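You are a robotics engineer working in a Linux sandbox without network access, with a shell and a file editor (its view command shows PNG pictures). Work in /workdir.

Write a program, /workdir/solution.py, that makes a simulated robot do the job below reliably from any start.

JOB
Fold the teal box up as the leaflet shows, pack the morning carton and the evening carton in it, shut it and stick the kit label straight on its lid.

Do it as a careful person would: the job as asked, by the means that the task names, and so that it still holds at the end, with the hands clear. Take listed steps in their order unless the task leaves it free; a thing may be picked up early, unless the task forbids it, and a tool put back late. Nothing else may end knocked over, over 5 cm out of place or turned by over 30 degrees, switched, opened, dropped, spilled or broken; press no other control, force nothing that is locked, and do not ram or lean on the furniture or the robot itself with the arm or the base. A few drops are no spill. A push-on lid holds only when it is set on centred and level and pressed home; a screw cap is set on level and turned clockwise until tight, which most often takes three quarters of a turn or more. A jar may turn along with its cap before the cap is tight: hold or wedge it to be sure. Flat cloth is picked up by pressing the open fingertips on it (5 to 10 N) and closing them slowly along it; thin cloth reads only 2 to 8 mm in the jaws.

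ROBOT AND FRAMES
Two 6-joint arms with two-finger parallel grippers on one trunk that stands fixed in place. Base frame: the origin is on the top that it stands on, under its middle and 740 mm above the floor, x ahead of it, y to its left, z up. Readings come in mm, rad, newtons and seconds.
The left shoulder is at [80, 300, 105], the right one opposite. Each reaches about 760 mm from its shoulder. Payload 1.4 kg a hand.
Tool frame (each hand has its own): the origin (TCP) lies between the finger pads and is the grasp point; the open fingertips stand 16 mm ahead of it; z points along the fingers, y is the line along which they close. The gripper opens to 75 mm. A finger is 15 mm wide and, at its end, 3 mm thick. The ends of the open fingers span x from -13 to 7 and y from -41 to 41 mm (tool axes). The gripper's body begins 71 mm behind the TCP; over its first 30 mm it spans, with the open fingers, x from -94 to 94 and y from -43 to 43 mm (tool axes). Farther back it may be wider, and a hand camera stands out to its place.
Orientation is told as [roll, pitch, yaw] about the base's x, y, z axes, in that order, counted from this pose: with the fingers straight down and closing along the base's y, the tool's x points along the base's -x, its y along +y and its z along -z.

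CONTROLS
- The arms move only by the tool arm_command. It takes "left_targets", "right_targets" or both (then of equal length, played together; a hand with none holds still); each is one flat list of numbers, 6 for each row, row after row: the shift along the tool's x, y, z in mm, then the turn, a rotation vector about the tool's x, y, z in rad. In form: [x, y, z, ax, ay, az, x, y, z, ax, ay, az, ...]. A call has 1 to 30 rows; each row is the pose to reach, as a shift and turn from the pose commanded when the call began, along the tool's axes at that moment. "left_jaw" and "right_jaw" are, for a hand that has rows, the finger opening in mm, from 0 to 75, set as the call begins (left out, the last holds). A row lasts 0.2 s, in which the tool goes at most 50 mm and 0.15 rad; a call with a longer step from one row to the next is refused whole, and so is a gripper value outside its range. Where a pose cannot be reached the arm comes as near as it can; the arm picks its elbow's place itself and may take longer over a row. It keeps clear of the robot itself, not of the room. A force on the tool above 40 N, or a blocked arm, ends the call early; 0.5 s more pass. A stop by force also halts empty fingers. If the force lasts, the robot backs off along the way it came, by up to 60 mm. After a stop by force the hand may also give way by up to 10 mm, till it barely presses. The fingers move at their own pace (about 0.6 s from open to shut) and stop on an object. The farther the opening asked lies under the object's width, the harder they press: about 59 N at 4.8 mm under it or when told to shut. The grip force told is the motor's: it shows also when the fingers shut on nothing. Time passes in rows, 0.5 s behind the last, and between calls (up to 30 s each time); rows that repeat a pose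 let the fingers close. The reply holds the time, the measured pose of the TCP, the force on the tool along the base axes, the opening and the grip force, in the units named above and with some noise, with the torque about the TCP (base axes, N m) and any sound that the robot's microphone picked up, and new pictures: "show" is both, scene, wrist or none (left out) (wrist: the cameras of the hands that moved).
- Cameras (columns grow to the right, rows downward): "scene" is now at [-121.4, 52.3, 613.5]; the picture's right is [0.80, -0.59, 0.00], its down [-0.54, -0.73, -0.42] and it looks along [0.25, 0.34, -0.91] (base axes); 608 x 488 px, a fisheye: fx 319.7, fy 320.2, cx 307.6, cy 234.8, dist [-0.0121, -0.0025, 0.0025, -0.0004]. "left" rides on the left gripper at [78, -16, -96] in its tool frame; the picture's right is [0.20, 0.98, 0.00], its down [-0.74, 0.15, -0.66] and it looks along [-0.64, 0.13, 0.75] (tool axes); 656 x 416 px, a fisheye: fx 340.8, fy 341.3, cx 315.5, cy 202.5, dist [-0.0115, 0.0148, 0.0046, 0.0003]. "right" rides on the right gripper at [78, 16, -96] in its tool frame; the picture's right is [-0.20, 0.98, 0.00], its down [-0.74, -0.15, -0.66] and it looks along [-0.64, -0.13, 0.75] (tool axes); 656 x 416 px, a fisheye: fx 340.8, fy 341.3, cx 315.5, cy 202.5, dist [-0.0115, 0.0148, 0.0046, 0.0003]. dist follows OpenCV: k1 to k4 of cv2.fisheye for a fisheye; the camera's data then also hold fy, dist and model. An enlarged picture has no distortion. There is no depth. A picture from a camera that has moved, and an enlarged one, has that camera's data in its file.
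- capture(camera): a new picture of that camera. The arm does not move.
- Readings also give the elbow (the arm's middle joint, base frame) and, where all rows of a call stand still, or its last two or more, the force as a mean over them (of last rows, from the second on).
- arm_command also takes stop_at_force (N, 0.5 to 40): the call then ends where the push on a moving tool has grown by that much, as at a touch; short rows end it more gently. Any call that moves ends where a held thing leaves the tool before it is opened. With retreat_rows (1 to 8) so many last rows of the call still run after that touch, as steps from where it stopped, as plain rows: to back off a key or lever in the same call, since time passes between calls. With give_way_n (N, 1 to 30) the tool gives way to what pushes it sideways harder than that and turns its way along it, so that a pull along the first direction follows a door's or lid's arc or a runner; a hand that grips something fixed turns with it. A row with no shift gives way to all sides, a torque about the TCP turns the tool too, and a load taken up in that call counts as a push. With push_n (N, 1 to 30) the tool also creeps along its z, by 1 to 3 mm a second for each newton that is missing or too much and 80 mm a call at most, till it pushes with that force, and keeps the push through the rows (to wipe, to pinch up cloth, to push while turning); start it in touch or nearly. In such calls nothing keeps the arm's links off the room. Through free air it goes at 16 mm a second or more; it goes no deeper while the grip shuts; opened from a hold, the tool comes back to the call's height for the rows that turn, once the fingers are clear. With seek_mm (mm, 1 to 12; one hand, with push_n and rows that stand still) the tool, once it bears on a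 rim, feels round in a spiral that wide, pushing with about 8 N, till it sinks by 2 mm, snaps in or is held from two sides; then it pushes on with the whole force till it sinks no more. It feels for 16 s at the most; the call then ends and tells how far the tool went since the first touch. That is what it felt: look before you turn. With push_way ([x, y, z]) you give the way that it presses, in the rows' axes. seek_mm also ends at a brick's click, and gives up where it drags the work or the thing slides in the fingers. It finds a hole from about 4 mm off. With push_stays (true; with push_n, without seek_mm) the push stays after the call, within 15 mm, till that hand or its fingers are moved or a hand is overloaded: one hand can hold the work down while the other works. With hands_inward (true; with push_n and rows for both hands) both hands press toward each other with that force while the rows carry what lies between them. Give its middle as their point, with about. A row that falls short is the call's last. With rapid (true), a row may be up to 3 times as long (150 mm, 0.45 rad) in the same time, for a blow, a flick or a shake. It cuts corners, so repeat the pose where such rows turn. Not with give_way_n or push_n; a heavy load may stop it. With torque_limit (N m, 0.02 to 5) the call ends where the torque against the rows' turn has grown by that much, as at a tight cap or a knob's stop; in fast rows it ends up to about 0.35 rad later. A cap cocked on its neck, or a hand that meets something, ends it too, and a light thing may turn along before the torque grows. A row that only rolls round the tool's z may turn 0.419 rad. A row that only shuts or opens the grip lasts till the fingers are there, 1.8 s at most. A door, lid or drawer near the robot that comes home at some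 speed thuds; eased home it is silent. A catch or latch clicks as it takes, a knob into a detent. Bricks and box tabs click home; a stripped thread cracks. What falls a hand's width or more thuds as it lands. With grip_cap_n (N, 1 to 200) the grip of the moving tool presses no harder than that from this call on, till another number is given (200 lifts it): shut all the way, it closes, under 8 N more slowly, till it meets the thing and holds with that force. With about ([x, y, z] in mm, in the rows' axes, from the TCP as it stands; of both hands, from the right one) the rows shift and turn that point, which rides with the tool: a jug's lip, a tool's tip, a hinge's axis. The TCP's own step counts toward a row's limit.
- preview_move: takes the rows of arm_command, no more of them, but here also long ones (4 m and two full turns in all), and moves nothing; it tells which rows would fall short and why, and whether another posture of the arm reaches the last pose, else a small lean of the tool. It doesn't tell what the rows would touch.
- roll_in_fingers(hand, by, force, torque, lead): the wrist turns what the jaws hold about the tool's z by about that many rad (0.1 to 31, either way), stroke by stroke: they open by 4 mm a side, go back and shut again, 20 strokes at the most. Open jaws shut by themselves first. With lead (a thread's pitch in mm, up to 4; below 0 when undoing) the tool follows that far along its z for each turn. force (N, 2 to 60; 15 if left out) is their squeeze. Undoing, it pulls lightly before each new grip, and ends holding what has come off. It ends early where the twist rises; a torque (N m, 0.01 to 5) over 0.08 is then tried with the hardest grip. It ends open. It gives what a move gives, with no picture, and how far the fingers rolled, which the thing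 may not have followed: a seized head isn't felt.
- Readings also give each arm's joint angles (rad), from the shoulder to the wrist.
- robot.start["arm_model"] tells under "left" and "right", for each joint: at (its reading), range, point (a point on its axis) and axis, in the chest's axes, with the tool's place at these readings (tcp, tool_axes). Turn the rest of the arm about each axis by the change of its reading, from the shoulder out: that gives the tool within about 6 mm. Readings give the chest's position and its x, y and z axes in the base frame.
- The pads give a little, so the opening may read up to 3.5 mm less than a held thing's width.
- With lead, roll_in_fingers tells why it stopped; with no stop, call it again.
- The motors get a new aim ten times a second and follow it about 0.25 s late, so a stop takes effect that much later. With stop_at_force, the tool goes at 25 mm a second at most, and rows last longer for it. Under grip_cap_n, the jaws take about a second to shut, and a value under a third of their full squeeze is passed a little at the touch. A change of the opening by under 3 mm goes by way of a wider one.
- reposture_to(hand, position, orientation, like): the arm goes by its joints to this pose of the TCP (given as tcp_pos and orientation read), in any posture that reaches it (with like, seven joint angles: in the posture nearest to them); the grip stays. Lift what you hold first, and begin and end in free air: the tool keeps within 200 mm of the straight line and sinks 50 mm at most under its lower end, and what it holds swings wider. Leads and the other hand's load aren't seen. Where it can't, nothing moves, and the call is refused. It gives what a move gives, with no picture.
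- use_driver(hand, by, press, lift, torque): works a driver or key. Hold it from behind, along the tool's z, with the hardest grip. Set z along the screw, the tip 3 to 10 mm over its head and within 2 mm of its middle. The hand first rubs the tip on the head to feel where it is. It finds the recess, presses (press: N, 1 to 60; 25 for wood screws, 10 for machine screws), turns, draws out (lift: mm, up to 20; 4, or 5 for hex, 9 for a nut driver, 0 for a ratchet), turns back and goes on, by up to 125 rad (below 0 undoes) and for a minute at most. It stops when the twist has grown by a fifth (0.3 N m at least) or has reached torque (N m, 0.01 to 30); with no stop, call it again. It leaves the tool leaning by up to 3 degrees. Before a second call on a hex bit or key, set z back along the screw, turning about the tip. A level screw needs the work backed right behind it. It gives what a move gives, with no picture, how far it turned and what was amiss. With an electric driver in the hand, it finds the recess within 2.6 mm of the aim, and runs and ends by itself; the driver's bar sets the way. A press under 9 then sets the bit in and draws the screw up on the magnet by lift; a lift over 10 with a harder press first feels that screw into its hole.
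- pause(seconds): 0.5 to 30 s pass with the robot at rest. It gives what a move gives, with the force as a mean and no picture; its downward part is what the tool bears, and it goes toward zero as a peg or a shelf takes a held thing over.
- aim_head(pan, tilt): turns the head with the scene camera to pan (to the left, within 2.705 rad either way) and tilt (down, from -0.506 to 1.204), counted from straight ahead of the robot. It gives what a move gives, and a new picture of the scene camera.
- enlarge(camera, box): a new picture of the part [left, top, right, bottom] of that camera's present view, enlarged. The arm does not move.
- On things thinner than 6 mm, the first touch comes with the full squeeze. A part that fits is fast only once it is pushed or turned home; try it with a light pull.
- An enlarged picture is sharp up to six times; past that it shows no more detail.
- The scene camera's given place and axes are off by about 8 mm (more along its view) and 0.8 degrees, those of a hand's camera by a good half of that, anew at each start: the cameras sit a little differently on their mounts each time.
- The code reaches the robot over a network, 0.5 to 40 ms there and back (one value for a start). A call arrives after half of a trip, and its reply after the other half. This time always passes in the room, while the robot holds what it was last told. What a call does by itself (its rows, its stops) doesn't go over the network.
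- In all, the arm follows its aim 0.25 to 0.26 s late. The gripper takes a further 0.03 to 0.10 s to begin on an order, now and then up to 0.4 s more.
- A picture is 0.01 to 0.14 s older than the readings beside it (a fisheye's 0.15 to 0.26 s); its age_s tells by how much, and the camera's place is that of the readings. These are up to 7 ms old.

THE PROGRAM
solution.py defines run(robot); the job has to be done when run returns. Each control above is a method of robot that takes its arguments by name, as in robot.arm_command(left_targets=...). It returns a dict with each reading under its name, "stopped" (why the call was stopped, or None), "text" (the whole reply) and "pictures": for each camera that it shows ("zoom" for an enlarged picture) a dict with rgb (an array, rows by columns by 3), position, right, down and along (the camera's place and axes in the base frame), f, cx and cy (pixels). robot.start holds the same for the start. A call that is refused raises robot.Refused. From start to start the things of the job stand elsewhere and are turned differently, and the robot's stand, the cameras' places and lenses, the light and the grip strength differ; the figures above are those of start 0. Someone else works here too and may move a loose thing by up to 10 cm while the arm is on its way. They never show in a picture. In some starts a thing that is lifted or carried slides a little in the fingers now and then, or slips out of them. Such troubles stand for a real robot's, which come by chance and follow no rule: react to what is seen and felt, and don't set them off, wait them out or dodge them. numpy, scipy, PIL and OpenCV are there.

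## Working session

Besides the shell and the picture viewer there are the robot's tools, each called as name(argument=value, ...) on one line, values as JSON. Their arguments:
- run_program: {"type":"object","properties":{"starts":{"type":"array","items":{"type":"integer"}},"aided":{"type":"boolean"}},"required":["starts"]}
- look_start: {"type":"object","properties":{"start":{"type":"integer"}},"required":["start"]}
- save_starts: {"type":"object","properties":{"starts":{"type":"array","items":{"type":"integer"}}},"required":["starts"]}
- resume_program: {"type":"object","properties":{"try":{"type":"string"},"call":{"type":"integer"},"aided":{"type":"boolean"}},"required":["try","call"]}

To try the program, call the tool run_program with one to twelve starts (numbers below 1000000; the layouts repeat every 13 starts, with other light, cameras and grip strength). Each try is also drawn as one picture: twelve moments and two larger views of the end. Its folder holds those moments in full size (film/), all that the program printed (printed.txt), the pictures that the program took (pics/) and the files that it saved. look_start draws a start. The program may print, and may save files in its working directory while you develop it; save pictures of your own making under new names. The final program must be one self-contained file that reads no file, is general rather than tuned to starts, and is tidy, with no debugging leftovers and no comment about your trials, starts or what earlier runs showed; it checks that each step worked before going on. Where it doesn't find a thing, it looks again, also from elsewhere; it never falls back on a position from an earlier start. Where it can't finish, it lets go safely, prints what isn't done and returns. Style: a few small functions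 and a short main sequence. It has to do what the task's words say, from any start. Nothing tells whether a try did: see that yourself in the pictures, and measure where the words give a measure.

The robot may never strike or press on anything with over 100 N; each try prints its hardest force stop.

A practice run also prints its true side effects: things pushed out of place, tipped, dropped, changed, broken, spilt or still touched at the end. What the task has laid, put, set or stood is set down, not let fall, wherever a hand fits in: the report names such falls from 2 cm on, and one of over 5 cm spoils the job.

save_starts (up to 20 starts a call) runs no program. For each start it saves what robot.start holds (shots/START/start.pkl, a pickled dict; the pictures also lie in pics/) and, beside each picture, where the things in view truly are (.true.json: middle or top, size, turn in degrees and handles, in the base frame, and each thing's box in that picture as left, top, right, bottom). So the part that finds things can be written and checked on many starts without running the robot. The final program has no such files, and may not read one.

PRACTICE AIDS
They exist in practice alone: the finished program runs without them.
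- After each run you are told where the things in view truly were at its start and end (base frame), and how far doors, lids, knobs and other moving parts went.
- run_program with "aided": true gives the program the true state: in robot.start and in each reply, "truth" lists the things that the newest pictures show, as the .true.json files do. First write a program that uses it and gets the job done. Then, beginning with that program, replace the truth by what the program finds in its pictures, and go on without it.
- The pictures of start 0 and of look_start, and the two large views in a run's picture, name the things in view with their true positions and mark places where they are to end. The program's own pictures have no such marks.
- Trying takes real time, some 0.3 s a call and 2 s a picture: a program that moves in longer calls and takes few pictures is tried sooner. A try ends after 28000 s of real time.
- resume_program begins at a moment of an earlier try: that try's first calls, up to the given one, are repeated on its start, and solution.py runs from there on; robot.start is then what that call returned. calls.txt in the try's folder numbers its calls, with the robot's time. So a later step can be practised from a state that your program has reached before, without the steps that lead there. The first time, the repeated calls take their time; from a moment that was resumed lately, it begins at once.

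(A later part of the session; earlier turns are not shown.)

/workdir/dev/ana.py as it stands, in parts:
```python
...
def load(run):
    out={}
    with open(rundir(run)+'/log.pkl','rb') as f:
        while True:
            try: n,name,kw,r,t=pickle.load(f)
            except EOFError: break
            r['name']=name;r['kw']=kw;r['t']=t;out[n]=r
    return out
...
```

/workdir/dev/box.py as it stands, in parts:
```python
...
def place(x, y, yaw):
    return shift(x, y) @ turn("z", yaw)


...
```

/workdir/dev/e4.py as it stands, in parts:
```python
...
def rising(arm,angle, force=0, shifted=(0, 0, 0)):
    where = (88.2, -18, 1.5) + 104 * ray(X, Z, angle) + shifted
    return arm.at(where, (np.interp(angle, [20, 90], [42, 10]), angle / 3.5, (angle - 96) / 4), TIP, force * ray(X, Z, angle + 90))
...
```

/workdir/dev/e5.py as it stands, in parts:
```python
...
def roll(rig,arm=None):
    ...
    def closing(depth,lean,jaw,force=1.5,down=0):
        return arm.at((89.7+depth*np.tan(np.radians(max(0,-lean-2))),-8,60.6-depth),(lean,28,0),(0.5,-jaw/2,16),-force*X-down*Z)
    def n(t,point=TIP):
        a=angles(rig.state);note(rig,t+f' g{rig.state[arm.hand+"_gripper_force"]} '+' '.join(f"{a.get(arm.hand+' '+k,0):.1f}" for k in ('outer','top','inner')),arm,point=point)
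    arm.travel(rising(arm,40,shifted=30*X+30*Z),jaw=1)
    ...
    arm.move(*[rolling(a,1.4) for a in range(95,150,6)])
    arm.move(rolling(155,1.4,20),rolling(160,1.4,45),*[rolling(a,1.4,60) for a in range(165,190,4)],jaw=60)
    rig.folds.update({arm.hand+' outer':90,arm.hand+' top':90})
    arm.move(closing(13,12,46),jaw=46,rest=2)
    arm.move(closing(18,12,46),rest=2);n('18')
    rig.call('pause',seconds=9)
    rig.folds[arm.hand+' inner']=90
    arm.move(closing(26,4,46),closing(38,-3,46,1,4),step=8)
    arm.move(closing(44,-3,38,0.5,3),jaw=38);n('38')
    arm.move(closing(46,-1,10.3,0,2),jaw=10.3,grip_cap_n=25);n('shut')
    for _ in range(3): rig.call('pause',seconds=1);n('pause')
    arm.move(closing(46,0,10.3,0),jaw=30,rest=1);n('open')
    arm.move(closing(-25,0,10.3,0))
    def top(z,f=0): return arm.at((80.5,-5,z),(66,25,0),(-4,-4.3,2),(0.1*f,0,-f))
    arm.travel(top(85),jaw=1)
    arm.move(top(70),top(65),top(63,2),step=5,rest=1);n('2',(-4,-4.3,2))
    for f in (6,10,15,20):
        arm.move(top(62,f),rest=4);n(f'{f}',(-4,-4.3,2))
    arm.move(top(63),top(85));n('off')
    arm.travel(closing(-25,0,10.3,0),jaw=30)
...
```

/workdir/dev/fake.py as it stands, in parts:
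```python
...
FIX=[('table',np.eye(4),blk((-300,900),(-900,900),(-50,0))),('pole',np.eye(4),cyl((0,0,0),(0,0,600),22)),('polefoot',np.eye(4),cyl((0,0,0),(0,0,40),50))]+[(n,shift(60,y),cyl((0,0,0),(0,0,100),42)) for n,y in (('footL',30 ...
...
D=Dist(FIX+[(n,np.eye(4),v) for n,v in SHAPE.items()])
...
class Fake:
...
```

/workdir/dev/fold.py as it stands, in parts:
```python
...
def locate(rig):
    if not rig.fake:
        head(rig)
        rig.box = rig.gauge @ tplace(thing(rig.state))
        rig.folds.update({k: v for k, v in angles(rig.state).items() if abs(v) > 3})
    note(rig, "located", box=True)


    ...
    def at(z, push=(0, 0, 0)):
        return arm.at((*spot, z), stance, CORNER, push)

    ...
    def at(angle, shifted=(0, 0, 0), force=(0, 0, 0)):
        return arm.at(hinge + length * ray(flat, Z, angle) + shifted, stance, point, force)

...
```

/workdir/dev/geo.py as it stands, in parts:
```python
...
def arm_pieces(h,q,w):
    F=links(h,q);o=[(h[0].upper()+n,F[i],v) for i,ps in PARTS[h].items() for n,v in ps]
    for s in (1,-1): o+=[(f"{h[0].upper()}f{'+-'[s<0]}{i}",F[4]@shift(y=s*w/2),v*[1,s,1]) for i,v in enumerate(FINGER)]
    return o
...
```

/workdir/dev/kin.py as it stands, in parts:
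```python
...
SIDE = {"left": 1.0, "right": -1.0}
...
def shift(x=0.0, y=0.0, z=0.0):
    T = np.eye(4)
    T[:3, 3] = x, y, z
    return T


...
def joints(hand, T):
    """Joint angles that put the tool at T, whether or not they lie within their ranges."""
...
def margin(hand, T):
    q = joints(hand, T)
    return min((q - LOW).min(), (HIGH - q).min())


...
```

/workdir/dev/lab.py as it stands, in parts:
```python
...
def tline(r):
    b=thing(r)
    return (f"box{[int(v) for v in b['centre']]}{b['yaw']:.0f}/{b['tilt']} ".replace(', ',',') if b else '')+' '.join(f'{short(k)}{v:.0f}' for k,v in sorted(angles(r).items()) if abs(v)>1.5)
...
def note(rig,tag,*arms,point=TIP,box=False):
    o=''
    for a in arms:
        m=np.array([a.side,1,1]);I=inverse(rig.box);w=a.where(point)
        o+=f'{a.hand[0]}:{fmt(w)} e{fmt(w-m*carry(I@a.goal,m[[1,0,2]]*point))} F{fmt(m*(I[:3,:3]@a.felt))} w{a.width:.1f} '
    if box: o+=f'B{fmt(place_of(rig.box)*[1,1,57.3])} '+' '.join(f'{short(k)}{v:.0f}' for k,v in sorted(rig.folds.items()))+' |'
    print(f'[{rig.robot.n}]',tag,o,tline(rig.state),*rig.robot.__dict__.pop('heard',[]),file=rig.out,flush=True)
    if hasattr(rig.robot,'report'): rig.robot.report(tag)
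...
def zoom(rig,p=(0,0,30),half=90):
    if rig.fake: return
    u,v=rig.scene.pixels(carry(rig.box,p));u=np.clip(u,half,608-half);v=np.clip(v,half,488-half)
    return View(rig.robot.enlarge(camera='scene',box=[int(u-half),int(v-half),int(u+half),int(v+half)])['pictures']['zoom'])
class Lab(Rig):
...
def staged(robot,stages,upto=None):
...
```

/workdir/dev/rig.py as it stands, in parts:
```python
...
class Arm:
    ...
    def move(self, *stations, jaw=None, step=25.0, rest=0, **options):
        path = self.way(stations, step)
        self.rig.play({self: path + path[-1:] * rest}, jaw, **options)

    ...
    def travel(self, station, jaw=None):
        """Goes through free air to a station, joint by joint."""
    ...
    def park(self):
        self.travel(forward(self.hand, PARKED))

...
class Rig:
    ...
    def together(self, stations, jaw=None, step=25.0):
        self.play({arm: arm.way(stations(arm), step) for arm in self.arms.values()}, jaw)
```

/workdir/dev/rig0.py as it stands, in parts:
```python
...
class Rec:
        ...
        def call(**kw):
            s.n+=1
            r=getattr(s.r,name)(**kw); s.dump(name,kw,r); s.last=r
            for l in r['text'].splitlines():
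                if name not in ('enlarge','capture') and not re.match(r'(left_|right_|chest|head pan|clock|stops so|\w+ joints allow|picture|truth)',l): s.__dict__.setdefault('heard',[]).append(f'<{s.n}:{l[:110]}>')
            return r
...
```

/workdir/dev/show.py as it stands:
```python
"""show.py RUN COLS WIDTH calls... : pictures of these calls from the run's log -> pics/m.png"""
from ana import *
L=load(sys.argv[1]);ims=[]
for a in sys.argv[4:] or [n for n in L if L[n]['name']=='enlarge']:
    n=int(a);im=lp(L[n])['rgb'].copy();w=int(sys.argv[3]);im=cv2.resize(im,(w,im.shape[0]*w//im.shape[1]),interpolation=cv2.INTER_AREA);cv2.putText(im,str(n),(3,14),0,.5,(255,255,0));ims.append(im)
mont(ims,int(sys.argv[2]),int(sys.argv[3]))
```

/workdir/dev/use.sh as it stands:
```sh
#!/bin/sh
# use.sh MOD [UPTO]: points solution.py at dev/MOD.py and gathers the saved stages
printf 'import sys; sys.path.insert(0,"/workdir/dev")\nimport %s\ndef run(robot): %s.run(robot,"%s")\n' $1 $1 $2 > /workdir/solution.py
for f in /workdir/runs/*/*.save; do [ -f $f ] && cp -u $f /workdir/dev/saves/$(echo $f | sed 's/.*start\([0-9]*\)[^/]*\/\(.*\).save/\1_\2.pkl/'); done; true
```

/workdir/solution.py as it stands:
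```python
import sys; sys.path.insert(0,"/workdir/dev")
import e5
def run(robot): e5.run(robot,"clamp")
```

```bash
cd /workdir/dev; cat ../runs/044*/out.txt; cat > t5.py <<'E'
from fake import *
from fold import *
from lab import *
from e4 import rising
import itertools
os.makedirs('/tmp/fake_start10',exist_ok=True);os.chdir('/tmp/fake_start10')
rig=Lab(Fake(10));H,W=rig.arms['right'],rig.arms['left']
def P(h,T,w): return arm_pieces(h,joints(h,T),w)
def near(a,b): 
    n=D.near(a,b,60);return n[0][0] if n else 60
def work():
    return [(rising(W,10,shifted=32*X)[0],1),(rising(W,50)[0],1),(rising(W,90)[0],1),(W.at((88,-8,106),(12,28,0))[0],1),(W.at((48,-8,86),(12,28,0))[0],1),(W.at((89.7,-8,43),(12,28,0),(0.5,-23,16))[0],46),(W.at((90.3,-8,23),(-3,28,0),(0.5,-23,16))[0],46),(W.at((85,-8,85),(0,28,0))[0],30),(W.at((80.5,-5,63),(66,25,0))[0],1)]
for hs,hy in (((0,28,0),-8),((0,45,0),-15),((0,55,0),-20),((0,62,0),-20)):
  print(hs)
  for x in (250,290):
    for y in (-220,-150,-80,0,80,150,220):
      o=''
      for yaw in (-125,-110,-90,-70,-55):
        rig.box=place(x,y,np.radians(yaw));h=H.at((85,hy,28),hs)[0];ws=work();ph=P('right',h,9)
        m=min(margin('left',T) for T,_ in ws);g=min(near(P('left',T,w),ph) for T,w in ws);f=min([near(ph[3:],FIX)]+[near(P('left',T,w)[3:],FIX[1:]) for T,w in ws])
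        ok=min(margin("right",h),m)>.1 and g>15 and f>12
        o+=f' |{"*" if ok else " "}{margin("right",h):5.2f} {m:5.2f} {g:3.0f} {f:3.0f}'
      print(f'{x} {y:4d}',o)
E
python3 t5.py
```

```text
=== call 240 t=526.2 next: roll
[246] 18 g0.2 90.4 93.8 9.2 r:(67.8 -10.2 49.6) e(0.6 -2.2 2.3) F(-2.4 1.5 -2.5) w46.2  box[268,-4,2]-86/0 F91 lBE84 lFE84 rBE90 rFE90 rI9 rO90 rT94
[249] 38 g1.1 90.4 97.1 54.3 r:(72.6 -6.9 14.6) e(1.1 1.1 -1.0) F(-0.5 -0.5 -1.5) w37.9  box[268,-4,2]-86/0 F91 lBE84 lFE84 rBE90 rFE90 rI54 rO90 rT97
[250] shut g9.7 90.3 73.2 97.5 r:(80.6 -9.2 14.0) e(-3.9 -1.2 -0.5) F(1.1 -0.5 0.5) w16.8  box[268,-4,1]-86/0 F91 lBE84 lFE84 rBE90 rFE90 rI98 rO90 rT73
[251] pause g2.8 89.8 70.3 108.0 r:(84.8 -8.8 13.6) e(0.3 -0.8 -0.9) F(0.5 -0.8 0.8) w10.9  box[268,-4,1]-86/0 B85 lBE84 lFE84 rBE90 rFE90 rI108 rO90 rT70
[252] pause g2.3 89.8 70.3 108.0 r:(84.8 -8.8 13.6) e(0.3 -0.8 -0.9) F(0.5 -0.8 0.8) w10.9  box[268,-4,1]-86/0 B85 lBE84 lFE84 rBE90 rFE90 rI108 rO90 rT70
[253] pause g2.9 89.8 70.3 108.0 r:(84.8 -8.8 13.6) e(0.3 -0.8 -0.9) F(0.5 -0.8 0.8) w10.9  box[268,-4,1]-86/0 B85 lBE84 lFE84 rBE90 rFE90 rI108 rO90 rT70
[254] open g0.1 89.8 69.9 108.4 r:(85.7 -9.3 13.4) e(1.2 -1.3 -1.2) F(0.1 -0.2 0.6) w29.7  box[268,-4,2]-86/0 B85 lBE84 lFE84 rBE90 rFE90 rI108 rO90 rT70
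[258] 2 g13.7 90.0 69.9 64.0 r:(79.1 -5.4 65.2) e(-1.4 -0.4 2.2) F(-1.8 0.7 -4.0) w0.0  box[268,-4,2]-86/0 lBE84 lFE84 rBE90 rFE90 rI64 rO90 rT70
[259] 6 g14.6 88.8 88.2 63.7 r:(79.3 -5.2 64.1) e(-1.2 -0.2 2.1) F(-0.9 0.4 -7.1) w0.0  box[268,-4,2]-86/0 lBE84 lFE84 rBE89 rFE90 rI64 rO89 rT88
[260] 10 g13.8 88.6 92.5 60.1 r:(79.1 -5.6 64.2) e(-1.4 -0.6 2.2) F(0.4 -0.0 -10.3) w0.0  box[268,-4,2]-86/0 lBE84 lFE84 rBE89 rFE89 rI60 rO89 rT92
[261] 15 g14.2 88.8 95.9 58.2 r:(78.6 -7.2 63.8) e(-1.9 -2.2 1.8) F(2.4 -0.7 -14.3) w0.0  box[268,-4,2]-86/0 lBE84 lFE84 rBE89 rFE89 rI58 rO89 rT96
[262] 20 g14.6 88.8 96.3 58.2 r:(79.2 -8.6 61.9) e(-1.3 -3.6 -0.1) F(1.9 -0.7 -19.0) w0.0  box[268,-4,2]-86/0 lBE84 lFE84 rBE89 rFE89 rI58 rO89 rT96
[263] off g14.4 52.0 56.8 58.3 r:(64.8 -4.8 87.3) e(-0.6 -1.6 4.3) F(-0.9 0.7 -0.6) w0.0  box[268,-4,2]-86/0 lBE84 lFE84 rBE83 rFE89 rI58 rO52 rT57
=== call 264 t=591.5 next: clamp
(0, 28, 0)
250 -220  |  0.42  0.40  -3  26 |  0.39  0.47   1  20 |  0.42  0.22  15 -10 |  0.50 -0.34  11  26 |  0.59 -0.45  -2   9
250 -150  |  0.48  0.36  -1  26 |  0.48  0.62 -22  26 |  0.46  0.35   8  26 |  0.50  0.13  14  26 |  0.58 -0.40  17 -21
250  -80  |  0.35  0.27   5  26 |  0.64  0.48 -19  26 |  0.58  0.16 -17  26 |  0.59  0.08  12  26 |  0.65 -0.42  16   9
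250    0  |* 0.20  0.14  16  26 |  0.58  0.42  -7  26 |  0.80  0.06 -33  26 |  0.78 -0.09   1  -0 |  0.82 -0.77  16 -31
250   80  |  0.11  0.00  14  26 |  0.47  0.23  11  26 |  0.71  0.17 -26  26 |  0.82 -0.06 -10  15 |  0.89 -0.29  11 -48
250  150  |  0.06 -0.14  12  26 |  0.35  0.07  13  26 |  0.64  0.26  -6  -1 |  0.73  0.18 -16   8 |  0.79  0.03   5  -5
250  220  | -0.36 -0.33   2   6 |  0.10 -0.11   8  13 |  0.45  0.10  13  -1 |  0.66  0.23 -14  -7 |  0.70  0.11   5  -5
290 -220  |  0.47  0.12  -0  26 |* 0.46  0.37  27  26 |* 0.50  0.21  16  26 |  0.60 -0.36  16  26 |  0.71 -0.41  16  26
290 -150  |  0.60  0.18   6  26 |  0.54  0.64 -16  26 |  0.54  0.44  12  26 |  0.61  0.16  13  26 |  0.70 -0.17  15  18
290  -80  |  0.53  0.12   8  26 |  0.70  0.55  -8  26 |  0.66  0.28  -4  26 |* 0.69  0.14  17  26 |  0.77 -0.02  15  26
290    0  |  0.34  0.00  14  26 |  0.66  0.35  -0  26 |  0.88  0.19 -23  26 |  0.88 -0.04   7  26 |  0.94 -0.02  17  -6
290   80  |  0.23 -0.14  12  26 |  0.54  0.16  11  26 |  0.79  0.28 -15  26 |  0.92 -0.06  -2  22 |  0.98 -0.08  13 -24
290  150  |  0.14 -0.32   7  26 |  0.38 -0.01  15  26 |  0.66  0.26   7  26 |  0.81  0.13  -6  22 |  0.87 -0.02  11  11
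290  220  | -0.36 -0.62  13  23 |  0.10 -0.21   8  26 |  0.45  0.08  14  26 |  0.60  0.27  -9  -1 |  0.57  0.23   5   2
(0, 45, 0)
250 -220  |  0.33  0.40  27   8 |  0.25  0.47  13  16 |  0.20  0.22  16 -28 |  0.27 -0.34  17  10 |  0.38 -0.45   6   9
250 -150  |  0.10  0.36  31  24 |* 0.39  0.62  21  24 |  0.25  0.35 -15  24 |  0.23  0.13  16  10 |  0.30 -0.40  20 -21
250  -80  | -0.03  0.27  28  23 |* 0.42  0.48  27  24 |  0.39  0.16  -9  24 |  0.30  0.08   0  24 |  0.33 -0.42  21   9
250    0  | -0.11  0.14  27  24 |  0.29  0.42  29   9 |  0.63  0.06   3  24 |  0.49 -0.09 -17  -0 |  0.48 -0.77  10 -31
250   80  | -0.15  0.00  20  24 |* 0.23  0.23  31  24 |* 0.54  0.17  15  23 |  0.69 -0.06 -21  15 |  0.71 -0.29  -1 -48
250  150  | -0.19 -0.14  23  24 |  0.19  0.07  28  24 |  0.49  0.26  24  -1 |  0.61  0.18  -6   8 |  0.71  0.03  -9  -5
250  220  | -0.53 -0.33  -7  15 | -0.11 -0.11   4  13 |  0.46  0.10  24  -1 |  0.55  0.23  22  -7 |  0.64  0.11  -5  -5
290 -220  |* 0.36  0.12  23  24 |* 0.25  0.37  26  24 |  0.23  0.21  18  11 |  0.33 -0.36  19  24 |  0.46 -0.41  22  24
290 -150  |* 0.40  0.18  27  24 |* 0.39  0.64  21  24 |  0.28  0.44  -4  24 |  0.30  0.16  14  39 |  0.40 -0.17  20  18
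290  -80  |* 0.19  0.12  31  24 |* 0.61  0.55  23  24 |  0.41  0.28  -3  24 |  0.37  0.14   8  24 |  0.43 -0.02  20  24
290    0  |  0.05  0.00  26  24 |* 0.49  0.35  26  24 |  0.66  0.19   8  24 |  0.55 -0.04  -9  24 |  0.57 -0.02  13  -6
290   80  | -0.02 -0.14  14  24 |* 0.38  0.16  28  24 |* 0.66  0.28  20  24 |  0.81 -0.06 -13  22 |  0.79 -0.08   4 -24
290  150  | -0.14 -0.32   9  24 |  0.29 -0.01  29  24 |* 0.59  0.26  24  24 |  0.71  0.13   6  22 |  0.81 -0.02  -3  11
290  220  | -0.47 -0.62  15  14 | -0.04 -0.21  15  24 |  0.54  0.08  24  24 |  0.64  0.27  26  -1 |  0.73  0.23   6   2
(0, 55, 0)
250 -220  | -0.10  0.40  21   5 |  0.21  0.47  19   1 | -0.02  0.22  22 -36 |  0.15 -0.34  10   8 |  0.27 -0.45  10   9
250 -150  | -0.23  0.36  30  13 |* 0.25  0.62  23  13 |* 0.15  0.35  19  13 |  0.09  0.13  10   3 |  0.14 -0.40  11 -21
250  -80  | -0.29  0.27  32  13 |* 0.13  0.48  20  13 |* 0.30  0.16  28  13 |  0.13  0.08   5  24 |  0.15 -0.42  10   9
250    0  | -0.31  0.14  32  13 |  0.06  0.42  19   1 |  0.49  0.06  23  13 |  0.32 -0.09  -0  -0 |  0.28 -0.77  10 -31
250   80  | -0.33  0.00  32  13 |  0.03  0.23  18  13 |* 0.43  0.17  20  13 |  0.59 -0.06  11  13 |  0.51 -0.29   5 -48
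250  150  | -0.46 -0.14   2  13 |  0.01  0.07  18  13 |  0.41  0.26  19  -1 |  0.54  0.18  28   8 |  0.66  0.03   5  -5
250  220  | -0.67 -0.33 -14   1 | -0.40 -0.11 -19   6 |  0.38  0.10  18  -1 |  0.49  0.23  43  -7 |  0.60  0.11  36  -5
290 -220  |* 0.33  0.12  22  13 |* 0.15  0.37  43  13 |  0.09  0.21  28  13 |  0.18 -0.36  17  13 |  0.33 -0.41  27  13
290 -150  |  0.09  0.18  19  13 |* 0.34  0.64  20  13 |* 0.13  0.44  27  13 |  0.12  0.16   9  13 |  0.22 -0.17  10  13
290  -80  | -0.07  0.12  20  13 |* 0.46  0.55  22  13 |* 0.28  0.28  31  13 |  0.18  0.14  10  13 |  0.23 -0.02  10  13
290    0  | -0.16  0.00  25  13 |* 0.30  0.35  33  13 |* 0.55  0.19  37  13 |  0.36 -0.04   9  13 |  0.36 -0.02  10  -6
290   80  | -0.21 -0.14  29  24 |* 0.21  0.16  22  13 |* 0.56  0.28  28  13 |  0.62 -0.06  21  13 |  0.58 -0.08   9 -24
290  150  | -0.40 -0.32   5  13 |  0.16 -0.01  21  13 |* 0.51  0.26  25  13 |* 0.65  0.13  37  13 |  0.77 -0.02  15  11
290  220  | -0.61 -0.62  -8   1 | -0.25 -0.21  -3  13 |  0.47  0.08  22  13 |  0.59  0.27  44  -1 |  0.69  0.23  39   2
(0, 62, 0)
250 -220  | -0.39  0.40  26  -7 |  0.16  0.47  17  -7 | -0.31  0.22  34 -26 |  0.07 -0.34  13  -7 |  0.21 -0.45  12  -7
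250 -150  | -0.43  0.36  28  -7 | -0.04  0.62  30  -7 |  0.08  0.35  38  -7 | -0.00  0.13  12  -7 |  0.04 -0.40  13 -21
250  -80  | -0.45  0.27  29  -7 | -0.09  0.48  30  -7 |  0.25  0.16  19  -7 |  0.02  0.08  13  -7 |  0.02 -0.42  30  -7
250    0  | -0.46  0.14  30  -7 | -0.11  0.42  29  -7 |  0.42  0.06  18  -7 |  0.21 -0.09  16  -7 |  0.15 -0.77  13 -31
250   80  | -0.47  0.00  30  -7 | -0.13  0.23  28  -7 |  0.38  0.17  20  -7 |  0.49 -0.06  28  -7 |  0.39 -0.29  13 -48
250  150  | -0.74 -0.14 -15  -7 | -0.13  0.07  28  -7 |  0.36  0.26  20  -7 |  0.49  0.18  47  -7 |  0.64  0.03  17  -7
250  220  | -0.77 -0.33 -15 -18 | -0.55 -0.11 -22  -9 |  0.35  0.10  21  -7 |  0.46  0.23  48  -7 |  0.57  0.11  46  -7
290 -220  |  0.17  0.12  17  -7 |  0.09  0.37  35  -7 | -0.00  0.21  40  -7 |  0.07 -0.36  18  -7 |  0.24 -0.41  30  -7
290 -150  | -0.14  0.18  28  -7 |  0.32  0.64  34  -7 |  0.03  0.44  45  -7 |  0.01  0.16  14  -7 |  0.11 -0.17  13  -7
290  -80  | -0.25  0.12  25  -7 |  0.29  0.55  18  -7 |  0.19  0.28  43  -7 |  0.06  0.14  17  -7 |  0.10 -0.02  13  -7
290    0  | -0.32  0.00  24  -7 |  0.14  0.35  18  -7 |  0.48  0.19  28  -7 |  0.24 -0.04  26  -7 |  0.23 -0.02  13  -7
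290   80  | -0.36 -0.14  25  -7 |  0.07  0.16  22  -7 |  0.50  0.28  20  -7 |  0.51 -0.06  40  -7 |  0.46 -0.08  14 -24
290  150  | -0.66 -0.32 -12  -7 |  0.02 -0.01  25  -7 |  0.47  0.26  17  -7 |  0.61  0.13  57  -7 |  0.71 -0.02  30  -7
290  220  | -0.72 -0.62 -12 -19 | -0.45 -0.21 -18  -8 |  0.44  0.08  17  -7 |  0.55  0.27  57  -7 |  0.67  0.23  55  -7
```

```bash
cd /workdir/dev; python3 - <<'E'
s=open('e5.py').read()
a=s.index("    arm.move(closing(44");b=s.index("    arm.move(closing(46,0,10.3,0),jaw=30")
s=s[:a]+'''    arm.move(closing(38,-3,36,0.5,3),jaw=36);n('36')
    def stroke(d,f): return arm.at((85,-8+0.53*(d-38),60.6-d),(0,28,0),TIP,(0,0.3*f,-f))
    arm.move(closing(38,-2,28,0,2),closing(38,-2,20,0,2),closing(38,-1,12,0,2),stroke(38,2),stroke(38,3),stroke(39,5),*[stroke(d,7) for d in range(41,53,2)],stroke(51,4),jaw=8.9,grip_cap_n=25);n('shut')
    for _ in range(2): rig.call('pause',seconds=1);n('pause')
'''+s[b:].replace("closing(46,0,10.3,0)","stroke(51,0)")
open('e5.py','w').write(s)
E
sh use.sh e5 clamp
```

```text
(no output)
```

resume_program(try="034_start10", call=240, aided=true)

```text
start 10: the program ran to its end; ended at 593 s after 23 calls; force stops 0; side effects: tk box left front ear is still touched; tk box left back ear is still touched; picture: runs/045_start10/film.png
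truly, at the start (base frame, mm): teal box middle [262.0, -20.0, 2.0], turned 93.0 degrees; morning carton middle [205.0, -449.0, 9.0], turned 78.0 degrees; teal box inside top [258.0, -20.0, 3.0], turned 93.0 degrees; evening carton middle [261.0, -321.0, 9.0], turned 141.0 degrees; kit label middle [266.0, 375.0, 75.0], turned 127.0 degrees; label feeder middle [234.0, 351.0, 38.0], turned 127.0 degrees; teal box left inner wall middle [273.0, -202.0, 2.0], turned to -0.0 degrees (shut 90.0, open 0.0); teal box left wall top middle [271.0, -170.0, 2.0], turned to -0.0 degrees (shut 90.0, open 0.0); teal box left front ear middle [348.0, -122.0, 2.0], turned to -0.0 degrees (shut 90.0, open 0.0); teal box right inner wall middle [251.0, 163.0, 2.0], turned to -0.0 degrees (shut 90.0, open 0.0); teal box left outer wall middle [269.0, -138.0, 2.0], turned to -0.0 degrees (shut 90.0, open 0.0); teal box right front ear middle [335.0, 92.0, 2.0], turned to -0.0 degrees (shut 90.0, open 0.0); teal box right wall top middle [253.0, 131.0, 2.0], turned to -0.0 degrees (shut 90.0, open 0.0); teal box right outer wall middle [255.0, 98.0, 2.0], turned to -0.0 degrees (shut 90.0, open 0.0); teal box left back ear middle [189.0, -132.0, 2.0], turned to 0.0 degrees (shut 90.0, open 0.0); teal box front wall middle [342.0, -15.0, 2.0], turned to 0.0 degrees (shut 90.0, open 0.0)
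truly, at the end (base frame, mm): teal box middle [268.0, -4.0, 2.0], turned -86.0 degrees; morning carton middle [205.0, -449.0, 9.0], turned 78.0 degrees; teal box inside top [272.0, -4.0, 3.0], turned -86.0 degrees; evening carton middle [261.0, -321.0, 9.0], turned 141.0 degrees; kit label middle [266.0, 375.0, 75.0], turned 127.0 degrees; teal box left back ear middle [293.0, 85.0, 31.0], turned to 83.9 degrees (shut 90.0, open 0.0); teal box left front ear middle [233.0, 81.0, 29.0], turned to 84.1 degrees (shut 90.0, open 0.0); teal box right wall top middle [274.0, -89.0, 61.0], turned to 95.0 degrees (shut 90.0, open 0.0); teal box left outer wall middle [260.0, 113.0, 2.0], turned to 0.8 degrees (shut 90.0, open 0.0); teal box right outer wall middle [274.0, -93.0, 32.0], turned to 89.5 degrees (shut 90.0, open 0.0); teal box right inner wall middle [274.0, -85.0, 32.0], turned to 84.3 degrees (shut 90.0, open 0.0); teal box right front ear middle [245.0, -91.0, 30.0], turned to 89.4 degrees (shut 90.0, open 0.0); teal box right lid wing middle [336.0, -98.0, 111.0], turned to -0.4 degrees (shut 90.0, open 0.0); teal box right back ear middle [305.0, -87.0, 32.0], turned to 89.4 degrees (shut 90.0, open 0.0); teal box left lid wing middle [322.0, 98.0, 110.0], turned to 0.1 degrees (shut 90.0, open 0.0); teal box left wall top middle [258.0, 146.0, 2.0], turned to 0.3 degrees (shut 90.0, open 0.0)
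truly, parts that move: teal box left inner wall turns from 90 (shut) to 0 (open) degrees: -0 at the start, -0 to 0.1 on the way, 0.1 at the end; teal box left wall top turns from 90 (shut) to 0 (open) degrees: -0 at the start, -0 to 0.4 on the way, 0.3 at the end; teal box left front ear turns from 90 (shut) to 0 (open) degrees: -0 at the start, -0 to 84.3 on the way, 84.1 at the end; teal box right inner wall turns from 90 (shut) to 0 (open) degrees: -0 at the start, -0 to 95.4 on the way, 84.3 at the end; teal box left outer wall turns from 90 (shut) to 0 (open) degrees: -0 at the start, -0 to 0.9 on the way, 0.8 at the end; teal box right front ear turns from 90 (shut) to 0 (open) degrees: -0 at the start, -0 to 90 on the way, 89.4 at the end; teal box right wall top turns from 90 (shut) to 0 (open) degrees: -0 at the start, -0 to 97.2 on the way, 95 at the end; teal box right outer wall turns from 90 (shut) to 0 (open) degrees: -0 at the start, -0 to 90.4 on the way, 89.5 at the end
```

```bash
cd /workdir/dev; cat ../runs/045*/out.txt
```

```text
=== call 240 t=526.2 next: roll
[246] 18 g0.8 90.4 94.7 9.3 r:(67.9 -10.0 48.9) e(0.7 -2.0 1.5) F(-2.2 1.2 -1.9) w46.2  box[268,-4,2]-86/0 F91 lBE84 lFE84 rBE90 rFE90 rI9 rO90 rT95
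[249] 36 g0.4 90.4 96.3 53.8 r:(72.2 -8.3 18.9) e(-0.2 -0.3 -2.7) F(0.0 -0.6 -1.0) w36.7  box[268,-4,2]-86/0 F91 lBE84 lFE84 rBE90 rFE90 rI54 rO90 rT96
[250] shut g6.1 89.9 85.0 95.4 r:(86.0 -5.6 9.0) e(1.0 -4.5 -0.6) F(-0.0 2.0 -4.4) w9.4  box[268,-4,2]-86/0 B85 lBE84 lFE84 rBE90 rFE90 rI95 rO90 rT85 <250:heard: click>
[251] pause g5.4 89.9 85.0 95.4 r:(86.1 -5.6 8.9) e(1.1 -4.5 -0.7) F(-0.0 1.9 -4.2) w9.4  box[268,-4,2]-86/0 B85 lBE84 lFE84 rBE90 rFE90 rI95 rO90 rT85
[252] pause g5.7 89.8 85.0 95.4 r:(86.1 -5.5 8.9) e(1.1 -4.4 -0.7) F(-0.0 1.9 -4.2) w9.4  box[268,-4,2]-86/0 B85 lBE84 lFE84 rBE90 rFE90 rI95 rO90 rT85
[253] open g0.0 89.5 84.8 94.5 r:(85.8 -5.3 6.8) e(0.8 -4.2 -2.8) F(0.3 0.2 1.1) w30.2  box[268,-4,2]-86/0 B85 lBE84 lFE84 rBE89 rFE89 rI94 rO90 rT85
[257] 2 g23.3 89.8 85.0 94.3 r:(78.8 -6.9 63.5) e(-1.7 -1.9 0.5) F(-0.9 0.6 -3.6) w0.1  box[268,-4,2]-86/0 lBE84 lFE84 rBE90 rFE90 rI94 rO90 rT85
[258] 6 g23.5 89.6 87.7 91.6 r:(78.8 -6.5 64.1) e(-1.7 -1.5 2.1) F(-0.4 0.5 -6.9) w0.1  box[268,-4,2]-86/0 lBE84 lFE84 rBE89 rFE90 rI92 rO90 rT88
[259] 10 g22.8 89.5 91.1 88.2 r:(78.8 -6.7 64.8) e(-1.7 -1.7 2.8) F(-0.8 0.7 -10.8) w0.1  box[268,-4,2]-86/0 lBE84 lFE84 rBE89 rFE89 rI88 rO90 rT91
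[260] 15 g23.4 89.5 95.1 84.2 r:(78.4 -8.2 63.7) e(-2.1 -3.2 1.7) F(0.8 0.0 -15.2) w0.1  box[268,-4,2]-86/0 lBE84 lFE84 rBE89 rFE89 rI84 rO90 rT95
[261] 20 g23.4 89.5 95.2 84.0 r:(78.4 -10.1 61.8) e(-2.1 -5.1 -0.2) F(3.2 -0.9 -18.6) w0.1  box[268,-4,2]-86/0 lBE84 lFE84 rBE89 rFE89 rI84 rO90 rT95
[262] off g23.9 89.5 95.0 84.2 r:(64.4 -5.2 86.4) e(-1.0 -2.0 3.4) F(-0.2 0.8 0.4) w0.1  box[268,-4,2]-86/0 lBE84 lFE84 rBE89 rFE89 rI84 rO90 rT95
=== call 263 t=593.2 next: clamp
```

```bash
cd /workdir/dev
cat > e6.py <<'E'
from e4 import *
from e5 import roll
def on_side(arm,back=0,lifted=0,force=0,box=None):
    T,push=arm.at((85,-12,24),(0,50,0),TIP,-force*Z,shift(z=lifted)@(arm.rig.box if box is None else box))
    return shift(z=back)@T,push
def clamp(rig):
    holder,arm=rig.arms['right'],rig.arms['left']
    rig.folds.update(back=85,front=90)
    holder.travel(on_side(holder,60),jaw=34)
    holder.move(on_side(holder),step=14)
    holder.move(on_side(holder),jaw=0,rest=5,grip_cap_n=45);note(rig,'clamped',holder)
    holder.move(on_side(holder,force=5))
    arm.move(arm.goal,shift(z=8)@arm.goal,shift(*rig.box[:3,:3]@[45*arm.side,-15,25])@arm.goal);note(rig,'left',arm)
    arm.park();locate(rig);zoom(rig)
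def second(rig):
    holder,arm=rig.arms['right'],rig.arms['left']
    new=place(265,-60,np.radians(-103))
    holder.move(on_side(holder),on_side(holder,lifted=20),on_side(holder,lifted=55,box=new),step=12);rig.box=new;note(rig,'carried',holder)
    arm.travel(rising(arm,10, shifted=40 * X + 50 * Z), jaw=1)
    arm.move(rising(arm,10, shifted=40 * X), rising(arm,10), step=14);note(rig,'under',arm);zoom(rig)
    rig.together(lambda a: [rising(arm,20, 0.7)] if a is arm else [on_side(holder), on_side(holder, force=6)], step=9)
    note(rig,'down',arm,holder)
    for r in ((30,40),(50,60),(70,80,90)):
        arm.move(*[rising(arm,angle, 0.9) for angle in r]);note(rig,f'up {r}',arm)
    zoom(rig)
    arm.move(*[rising(arm,angle) for angle in range(80,35,-10)],rising(arm,40,shifted=30*X+30*Z));note(rig,'raised')
    rig.folds['left outer']=40;locate(rig)
def roll2(rig):
    roll(rig,rig.arms['left']);rig.arms['left'].park();locate(rig);zoom(rig)
def run(robot,upto=None): staged(robot,[('clamp',clamp),('second',second),('roll2',roll2),('pack',0)],upto)
E
sed -i 's/for f in (6,10,15,20)/for f in (5,8)/' e5.py
sed -i 's/rig.state\[arm.hand+"_gripper_force"\]/rig.state[arm.hand+"_gripper_force"]/' e5.py
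BOX=1 AT='(270,-6,-86.6)' FOLDS="{'front':90,'back':85,'right outer':90,'right top':90,'right inner':90,'left front ear':85,'left back ear':85,'right front ear':90,'right back ear':90}" TF=e6:clamp,second,roll2 python3 fake.py tf 10; sh use.sh e6 pack
```

```text
10 [7] clamped: Rf+/front -6.7, Rf+/right inner -4.5, Rf-/right outer -4.1, Rf+/right top -3, Rf-/right top -2.6, Rf+/right front ear -0.9, Rf-/right front ear -0.9
10 [9] left: Rf+/front -6.7, Rf+/right inner -4.5, Rf-/right outer -4.1, Rf+/right top -3, Rf-/right top -2.6, Rf+/right front ear -0.9, Rf-/right front ear -0.9
10 [11] carried: Rf+/front -6.7, Rf+/right inner -4.5, Rf-/right outer -4.1, Rf+/right top -3, Rf-/right top -2.6, Rf+/right front ear -0.9, Rf-/right front ear -0.9
10 [14] down: Rf+/front -6.7, Rf+/right inner -4.5, Rf-/right outer -4.1, Rf+/right top -3, Rf-/right top -2.6, Rf+/right front ear -0.9, Rf-/right front ear -0.9
10 [27] 36 g0.1 0.0 0.0 0.0: Lf+/left outer -0.7, Lf+/left front ear 0, Lf+/left top 0.8
10 [28] shut g0.1 0.0 0.0 0.0: Lf+/left top -8.8, Lf+/left outer -6.3, Lf+/left front ear -5.7, Lf+/left inner -3.5, Lf+/left back ear -0.5, Lf-/left inner -0, Lf-/left top 1.4
10 [35] 2 g0.1 0.0 0.0 0.0: Lf+/left top 1.5
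10 [36] 5 g0.1 0.0 0.0 0.0: Lf+/left top 0.5, Lf+/left outer 1.9
10 [37] 8 g0.1 0.0 0.0 0.0: Lf+/left top 0.5, Lf+/left outer 1.9
10 [38] off g0.1 0.0 0.0 0.0: Lf+/left top 0.7
10 calls 41 time 92 box [265.  -60.   -1.8]
```

```bash
cd /workdir/dev; sed -i 's/(85,-12,24)/(85,12,26)/' e6.py; sh use.sh e6 pack
```

```text
(no output)
```

resume_program(try="045_start10", call=263, aided=true)

```text
start 10: the program ran to its end; ended at 686 s after 44 calls; force stops 0; side effects: tk box right side is still touched; tk box right inner is still touched; picture: runs/046_start10/film.png
truly, at the start (base frame, mm): teal box middle [262.0, -20.0, 2.0], turned 93.0 degrees; morning carton middle [205.0, -449.0, 9.0], turned 78.0 degrees; teal box inside top [258.0, -20.0, 3.0], turned 93.0 degrees; evening carton middle [261.0, -321.0, 9.0], turned 141.0 degrees; kit label middle [266.0, 375.0, 75.0], turned 127.0 degrees; label feeder middle [234.0, 351.0, 38.0], turned 127.0 degrees; teal box left inner wall middle [273.0, -202.0, 2.0], turned to -0.0 degrees (shut 90.0, open 0.0); teal box left wall top middle [271.0, -170.0, 2.0], turned to -0.0 degrees (shut 90.0, open 0.0); teal box left front ear middle [348.0, -122.0, 2.0], turned to -0.0 degrees (shut 90.0, open 0.0); teal box right inner wall middle [251.0, 163.0, 2.0], turned to -0.0 degrees (shut 90.0, open 0.0); teal box left outer wall middle [269.0, -138.0, 2.0], turned to -0.0 degrees (shut 90.0, open 0.0); teal box right front ear middle [335.0, 92.0, 2.0], turned to -0.0 degrees (shut 90.0, open 0.0); teal box right wall top middle [253.0, 131.0, 2.0], turned to -0.0 degrees (shut 90.0, open 0.0); teal box right outer wall middle [255.0, 98.0, 2.0], turned to -0.0 degrees (shut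 90.0, open 0.0); teal box left back ear middle [189.0, -132.0, 2.0], turned to 0.0 degrees (shut 90.0, open 0.0); teal box front wall middle [342.0, -15.0, 2.0], turned to 0.0 degrees (shut 90.0, open 0.0)
truly, at the end (base frame, mm): teal box middle [264.0, -61.0, 1.0], turned -103.0 degrees; morning carton middle [205.0, -449.0, 9.0], turned 78.0 degrees; evening carton middle [261.0, -321.0, 9.0], turned 141.0 degrees; kit label middle [266.0, 375.0, 75.0], turned 127.0 degrees; teal box right inner wall middle [246.0, -141.0, 31.0], turned to 86.2 degrees (shut 90.0, open 0.0); teal box right outer wall middle [244.0, -147.0, 31.0], turned to 90.2 degrees (shut 90.0, open 0.0); teal box right wall top middle [245.0, -143.0, 60.0], turned to 94.3 degrees (shut 90.0, open 0.0); teal box right back ear middle [276.0, -151.0, 31.0], turned to 89.7 degrees (shut 90.0, open 0.0); teal box right front ear middle [214.0, -137.0, 31.0], turned to 89.7 degrees (shut 90.0, open 0.0); teal box right lid wing middle [301.0, -171.0, 110.0], turned to -0.3 degrees (shut 90.0, open 0.0); teal box back wall middle [316.0, -73.0, 31.0], turned to 85.2 degrees (shut 90.0, open 0.0); teal box front wall middle [211.0, -49.0, 31.0], turned to 84.8 degrees (shut 90.0, open 0.0); teal box lid middle [323.0, -74.0, 110.0], turned to -0.3 degrees (shut 90.0, open 0.0); teal box left back ear middle [314.0, 15.0, 31.0], turned to 88.5 degrees (shut 90.0, open 0.0); teal box left front ear middle [252.0, 33.0, 31.0], turned to 79.9 degrees (shut 90.0, open 0.0); teal box tuck flap middle [330.0, -76.0, 185.0], turned to 0.0 degrees (shut 90.0, open 0.0)
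truly, parts that move: teal box left inner wall turns from 90 (shut) to 0 (open) degrees: -0 at the start, -0 to 26.7 on the way, 8.2 at the end; teal box left wall top turns from 90 (shut) to 0 (open) degrees: -0 at the start, -0 to 30.5 on the way, 9.4 at the end; teal box left front ear turns from 90 (shut) to 0 (open) degrees: -0 at the start, -0 to 89.1 on the way, 79.9 at the end; teal box right inner wall turns from 90 (shut) to 0 (open) degrees: -0 at the start, -0 to 95.4 on the way, 86.2 at the end; teal box left outer wall turns from 90 (shut) to 0 (open) degrees: -0 at the start, -0 to 87.9 on the way, 13 at the end; teal box right front ear turns from 90 (shut) to 0 (open) degrees: -0 at the start, -0 to 90 on the way, 89.7 at the end; teal box right wall top turns from 90 (shut) to 0 (open) degrees: -0 at the start, -0 to 97.2 on the way, 94.3 at the end; teal box right outer wall turns from 90 (shut) to 0 (open) degrees: -0 at the start, -0 to 90.4 on the way, 90.2 at the end
```

```bash
cd /workdir/dev; cat ../runs/046*/out.txt; python3 show.py 046 4 400
```

```text
=== call 263 t=593.2 next: clamp
[266] clamped r:(85.7 12.0 22.9) e(0.7 -0.0 -3.1) F(0.5 -1.4 1.2) w8.5  box[268,-4,2]-86/0 B85 lBE84 lFE84 rBE90 rFE90 rI86 rO90 rT95
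[268] left l:(102.8 -11.1 66.9) e(0.0 -1.1 3.2) F(5.2 -2.0 3.4) w0.0  box[268,-4,2]-86/0 lBE84 lFE84 rBE90 rFE90 rI86 rO90 rT95
[270] located B(270.0 -7.2 -86.6) B85 F85 lBE84 lFE84 rBE90 rFE90 rI86 rO90 rT95 | box[268,-4,2]-86/0 B85 F85 lBE84 lFE84 rBE90 rFE90 rI86 rO90 rT95
=== call 271 t=607.1 next: second
[272] carried r:(86.5 12.1 79.2) e(1.5 0.1 -1.8) F(0.5 -2.7 3.9) w8.5  box[262,-60,56]-102/1 B85 F85 lBE84 lFE84 rBE89 rFE89 rI86 rO90 rT95
[274] under l:(190.7 -20.5 18.3) e(0.0 -2.5 -1.3) F(0.3 0.2 0.5) w0.0  box[262,-59,57]-102/1 B85 F85 rBE89 rFE89 rI86 rO90 rT95
[276] down l:(186.3 -18.2 34.8) e(0.4 -0.2 -2.3) F(0.1 -0.2 1.1) w0.0 r:(84.2 12.4 24.8) e(-0.8 0.4 -1.2) F(0.4 0.2 -5.7) w8.5  box[263,-56,3]-102/1 B85 F85 lI8 lO19 lT8 rBE90 rFE90 rI85 rO90 rT95
[277] up (30, 40) l:(168.0 -17.5 68.4) e(0.2 0.5 0.1) F(-0.4 -0.2 0.6) w0.0  box[263,-56,2]-102/1 B85 F85 lI9 lO36 lT10 rBE90 rFE90 rI85 rO90 rT95
[278] up (50, 60) l:(139.4 -16.6 93.7) e(-0.8 1.4 2.2) F(-1.2 -0.0 -1.3) w0.0  box[263,-56,2]-102/1 lFE84 lI8 lO56 lT9 rBE90 rFE90 rI85 rO90 rT95
[279] up (70, 80, 90) l:(87.4 -16.3 105.3) e(-0.8 1.7 -0.2) F(-0.4 -0.5 0.6) w0.0  box[263,-56,2]-102/0 lFE89 lI6 lO88 lT7 rBE90 rFE90 rI85 rO90 rT95
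[281] raised  box[263,-56,2]-102/0 B85 F85 rBE89 rFE89 rI85 rO90 rT95
[282] located B(264.4 -59.1 -102.6) B85 F85 lBE84 lFE84 lO41 rBE89 rFE89 rI85 rO90 rT95 | box[263,-56,2]-102/0 B85 F85 lO41 rBE89 rFE89 rI85 rO90 rT95
=== call 282 t=626.7 next: roll2
[288] 18 g0.2 40.7 9.4 8.2 l:(61.3 -6.4 50.6) e(-5.9 1.6 3.2) F(-0.4 -0.2 0.1) w45.6  box[263,-63,2]-103/0 F85 lBE89 lFE87 lI8 lO41 lT9 rBE90 rFE90 rI86 rO90 rT95
[291] 36 g0.0 37.6 9.4 8.2 l:(71.5 -16.0 12.7) e(-0.9 -8.0 -9.0) F(0.4 0.2 0.2) w36.3  box[263,-63,2]-103/0 F85 lBE89 lFE87 lI8 lO38 lT9 rBE90 rFE90 rI86 rO90 rT95
[292] shut g0.0 0.8 9.4 8.2 l:(86.8 -8.1 5.4) e(1.8 -7.0 -4.2) F(0.2 1.8 -3.8) w9.8  box[264,-61,2]-103/0 F85 lBE88 lFE80 lI8 lT9 rBE90 rFE90 rI86 rO90 rT94
[293] pause g0.0 0.8 9.4 8.2 l:(86.8 -8.1 5.3) e(1.8 -7.0 -4.3) F(0.2 1.8 -3.7) w9.8  box[264,-61,2]-103/0 F85 lBE88 lFE80 lI8 lT9 rBE90 rFE90 rI86 rO90 rT94
[294] pause g0.0 0.8 9.4 8.2 l:(86.8 -8.1 5.4) e(1.8 -7.0 -4.2) F(0.2 1.8 -3.8) w9.8  box[264,-61,2]-103/0 F85 lBE88 lFE80 lI8 lT9 rBE90 rFE90 rI86 rO90 rT94
[295] open g0.1 1.7 9.4 8.2 l:(85.2 -6.8 5.4) e(0.2 -5.6 -4.2) F(0.5 0.3 0.9) w29.4  box[264,-61,1]-103/0 F85 lBE88 lFE80 lI8 lO2 lT9 rBE90 rFE90 rI86 rO90 rT94
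[299] 2 g21.1 13.0 9.4 8.2 l:(82.4 -10.2 52.2) e(1.9 -5.2 -10.8) F(0.6 -0.2 -1.0) w0.1  box[264,-61,1]-103/0 lBE88 lFE80 lI8 lO13 lT9 rBE90 rFE90 rI86 rO90 rT94
[300] 5 g20.8 13.0 9.4 8.2 l:(82.3 -10.0 53.7) e(1.8 -5.0 -8.3) F(0.4 -0.0 -3.8) w0.1  box[264,-61,1]-103/0 lBE88 lFE80 lI8 lO13 lT9 rBE90 rFE90 rI86 rO90 rT94
[301] 8 g20.3 13.0 9.4 8.2 l:(82.1 -9.7 54.8) e(1.6 -4.7 -7.2) F(0.6 -0.1 -6.3) w0.1  box[264,-61,1]-103/0 lBE88 lFE80 lI8 lO13 lT9 rBE90 rFE90 rI86 rO90 rT94
[302] off g20.7 13.0 0.0 0.0 l:(64.1 -0.2 84.8) e(-1.3 2.9 1.8) F(1.4 -0.8 0.0) w0.1  box[264,-61,1]-103/0 B85 lBE88 lFE80 lO13 rBE90 rFE90 rI86 rO90 rT94
[306] located B(265.4 -64.1 -103.6) B85 F85 lBE88 lFE80 lI90 lO90 lT90 rBE90 rFE90 rI86 rO90 rT94 | box[264,-61,1]-103/0 B85 F85 lBE88 lFE80 rBE90 rFE90 rI86 rO90 rT94
=== call 307 t=686.0 next: pack
```

View /workdir/pics/m.png

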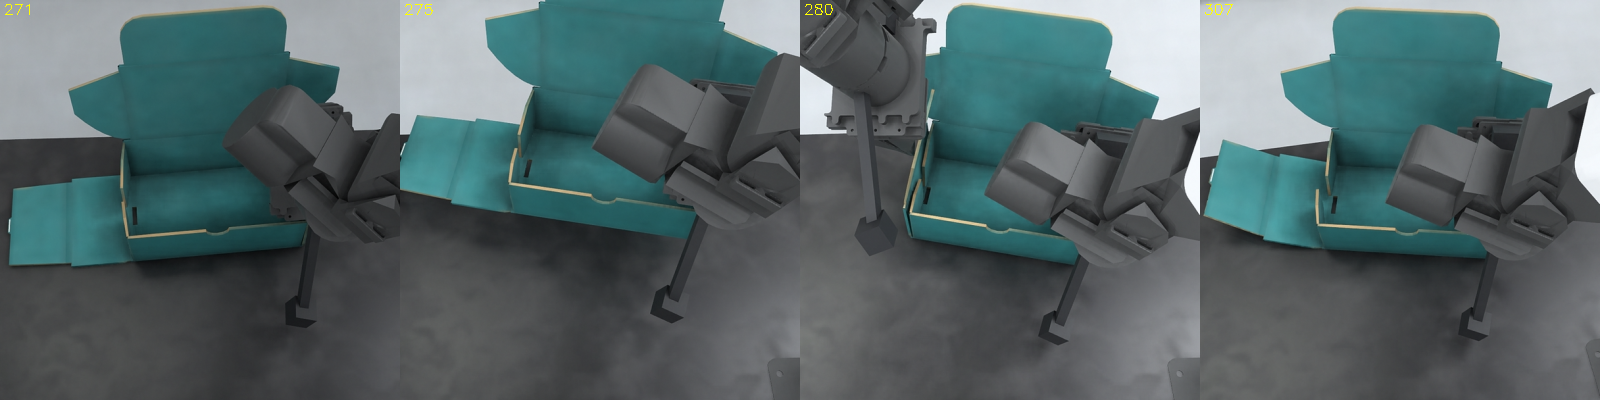

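```bash
cd /workdir/dev; cat > calls.py <<'E'
"""calls.py RUN A B: truth and forces per call"""
from ana import *
from lab import tline
L=load(sys.argv[1])
for n in range(int(sys.argv[2]),int(sys.argv[3])+1):
    r=L[n]
    if 'left_force' in r: print(n,r['name'],r['clock'],*[f"{h[0]}:{np.round(r[h+'_tcp_pos'])} F{r[h+'_force']} w{r[h+'_gripper_width']}" for h in SIDE],tline(r),r['stopped'] or '')
E
python3 calls.py 046 281 288
```

```text
281 arm_command 625.6 l:[289. 152. 109.] F[-0.3, -0.8, -2.4] w0.0 r:[ 243. -137.   34.] F[-1.1, -0.6, 8.4] w8.5 box[263,-56,2]-102/0 B85 F85 rBE89 rFE89 rI85 rO90 rT95 
282 aim_head 626.7 l:[290. 152. 109.] F[-0.6, -0.7, -1.3] w0.0 r:[ 243. -137.   33.] F[1.0, -0.8, 7.4] w8.5 box[263,-56,2]-102/0 B85 F85 lO41 rBE89 rFE89 rI85 rO90 rT95 
283 arm_command 627.8 l:[287. 153. 109.] F[2.8, 0.3, 2.0] w0.0 r:[ 243. -137.   33.] F[0.2, -0.6, 7.8] w8.5 box[263,-56,2]-102/0 B85 F85 lO41 rBE89 rFE89 rI85 rO90 rT95 
284 arm_command 630.8 l:[261.  37. 126.] F[-1.8, 2.7, 0.8] w0.0 r:[ 242. -143.   33.] F[-0.8, -1.5, 8.7] w8.5 box[263,-63,2]-103/0 B85 lFE87 lI27 lT30 rBE90 rFE90 rI86 rO90 rT95 
285 arm_command 633.3 l:[262.   4.  98.] F[0.9, 0.3, 2.1] w0.0 r:[ 242. -143.   33.] F[-1.3, -2.1, 7.9] w8.5 box[263,-63,2]-103/0 F85 lBE89 lFE87 lO41 lT9 rBE90 rFE90 rI86 rO90 rT95 
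286 arm_command 635.6 l:[263.  29.  59.] F[0.0, 0.0, 2.2] w59.8 r:[ 242. -143.   33.] F[-0.9, -2.3, 8.3] w8.5 box[263,-63,2]-103/0 F85 lBE89 lFE87 lI8 lO41 lT9 rBE90 rFE90 rI86 rO90 rT95 
287 arm_command 636.7 l:[267.  14.  69.] F[0.7, 0.7, -0.2] w45.6 r:[ 242. -143.   33.] F[0.2, -1.8, 8.3] w8.5 box[263,-63,2]-103/0 lBE89 lFE87 lI8 lO41 lT9 rBE90 rFE90 rI86 rO90 rT95 
288 arm_command 637.8 l:[267.  14.  64.] F[0.7, 0.4, 1.6] w45.6 r:[ 242. -143.   33.] F[-0.8, -1.3, 8.4] w8.5 box[263,-63,2]-103/0 F85 lBE89 lFE87 lI8 lO41 lT9 rBE90 rFE90 rI86 rO90 rT95 
```

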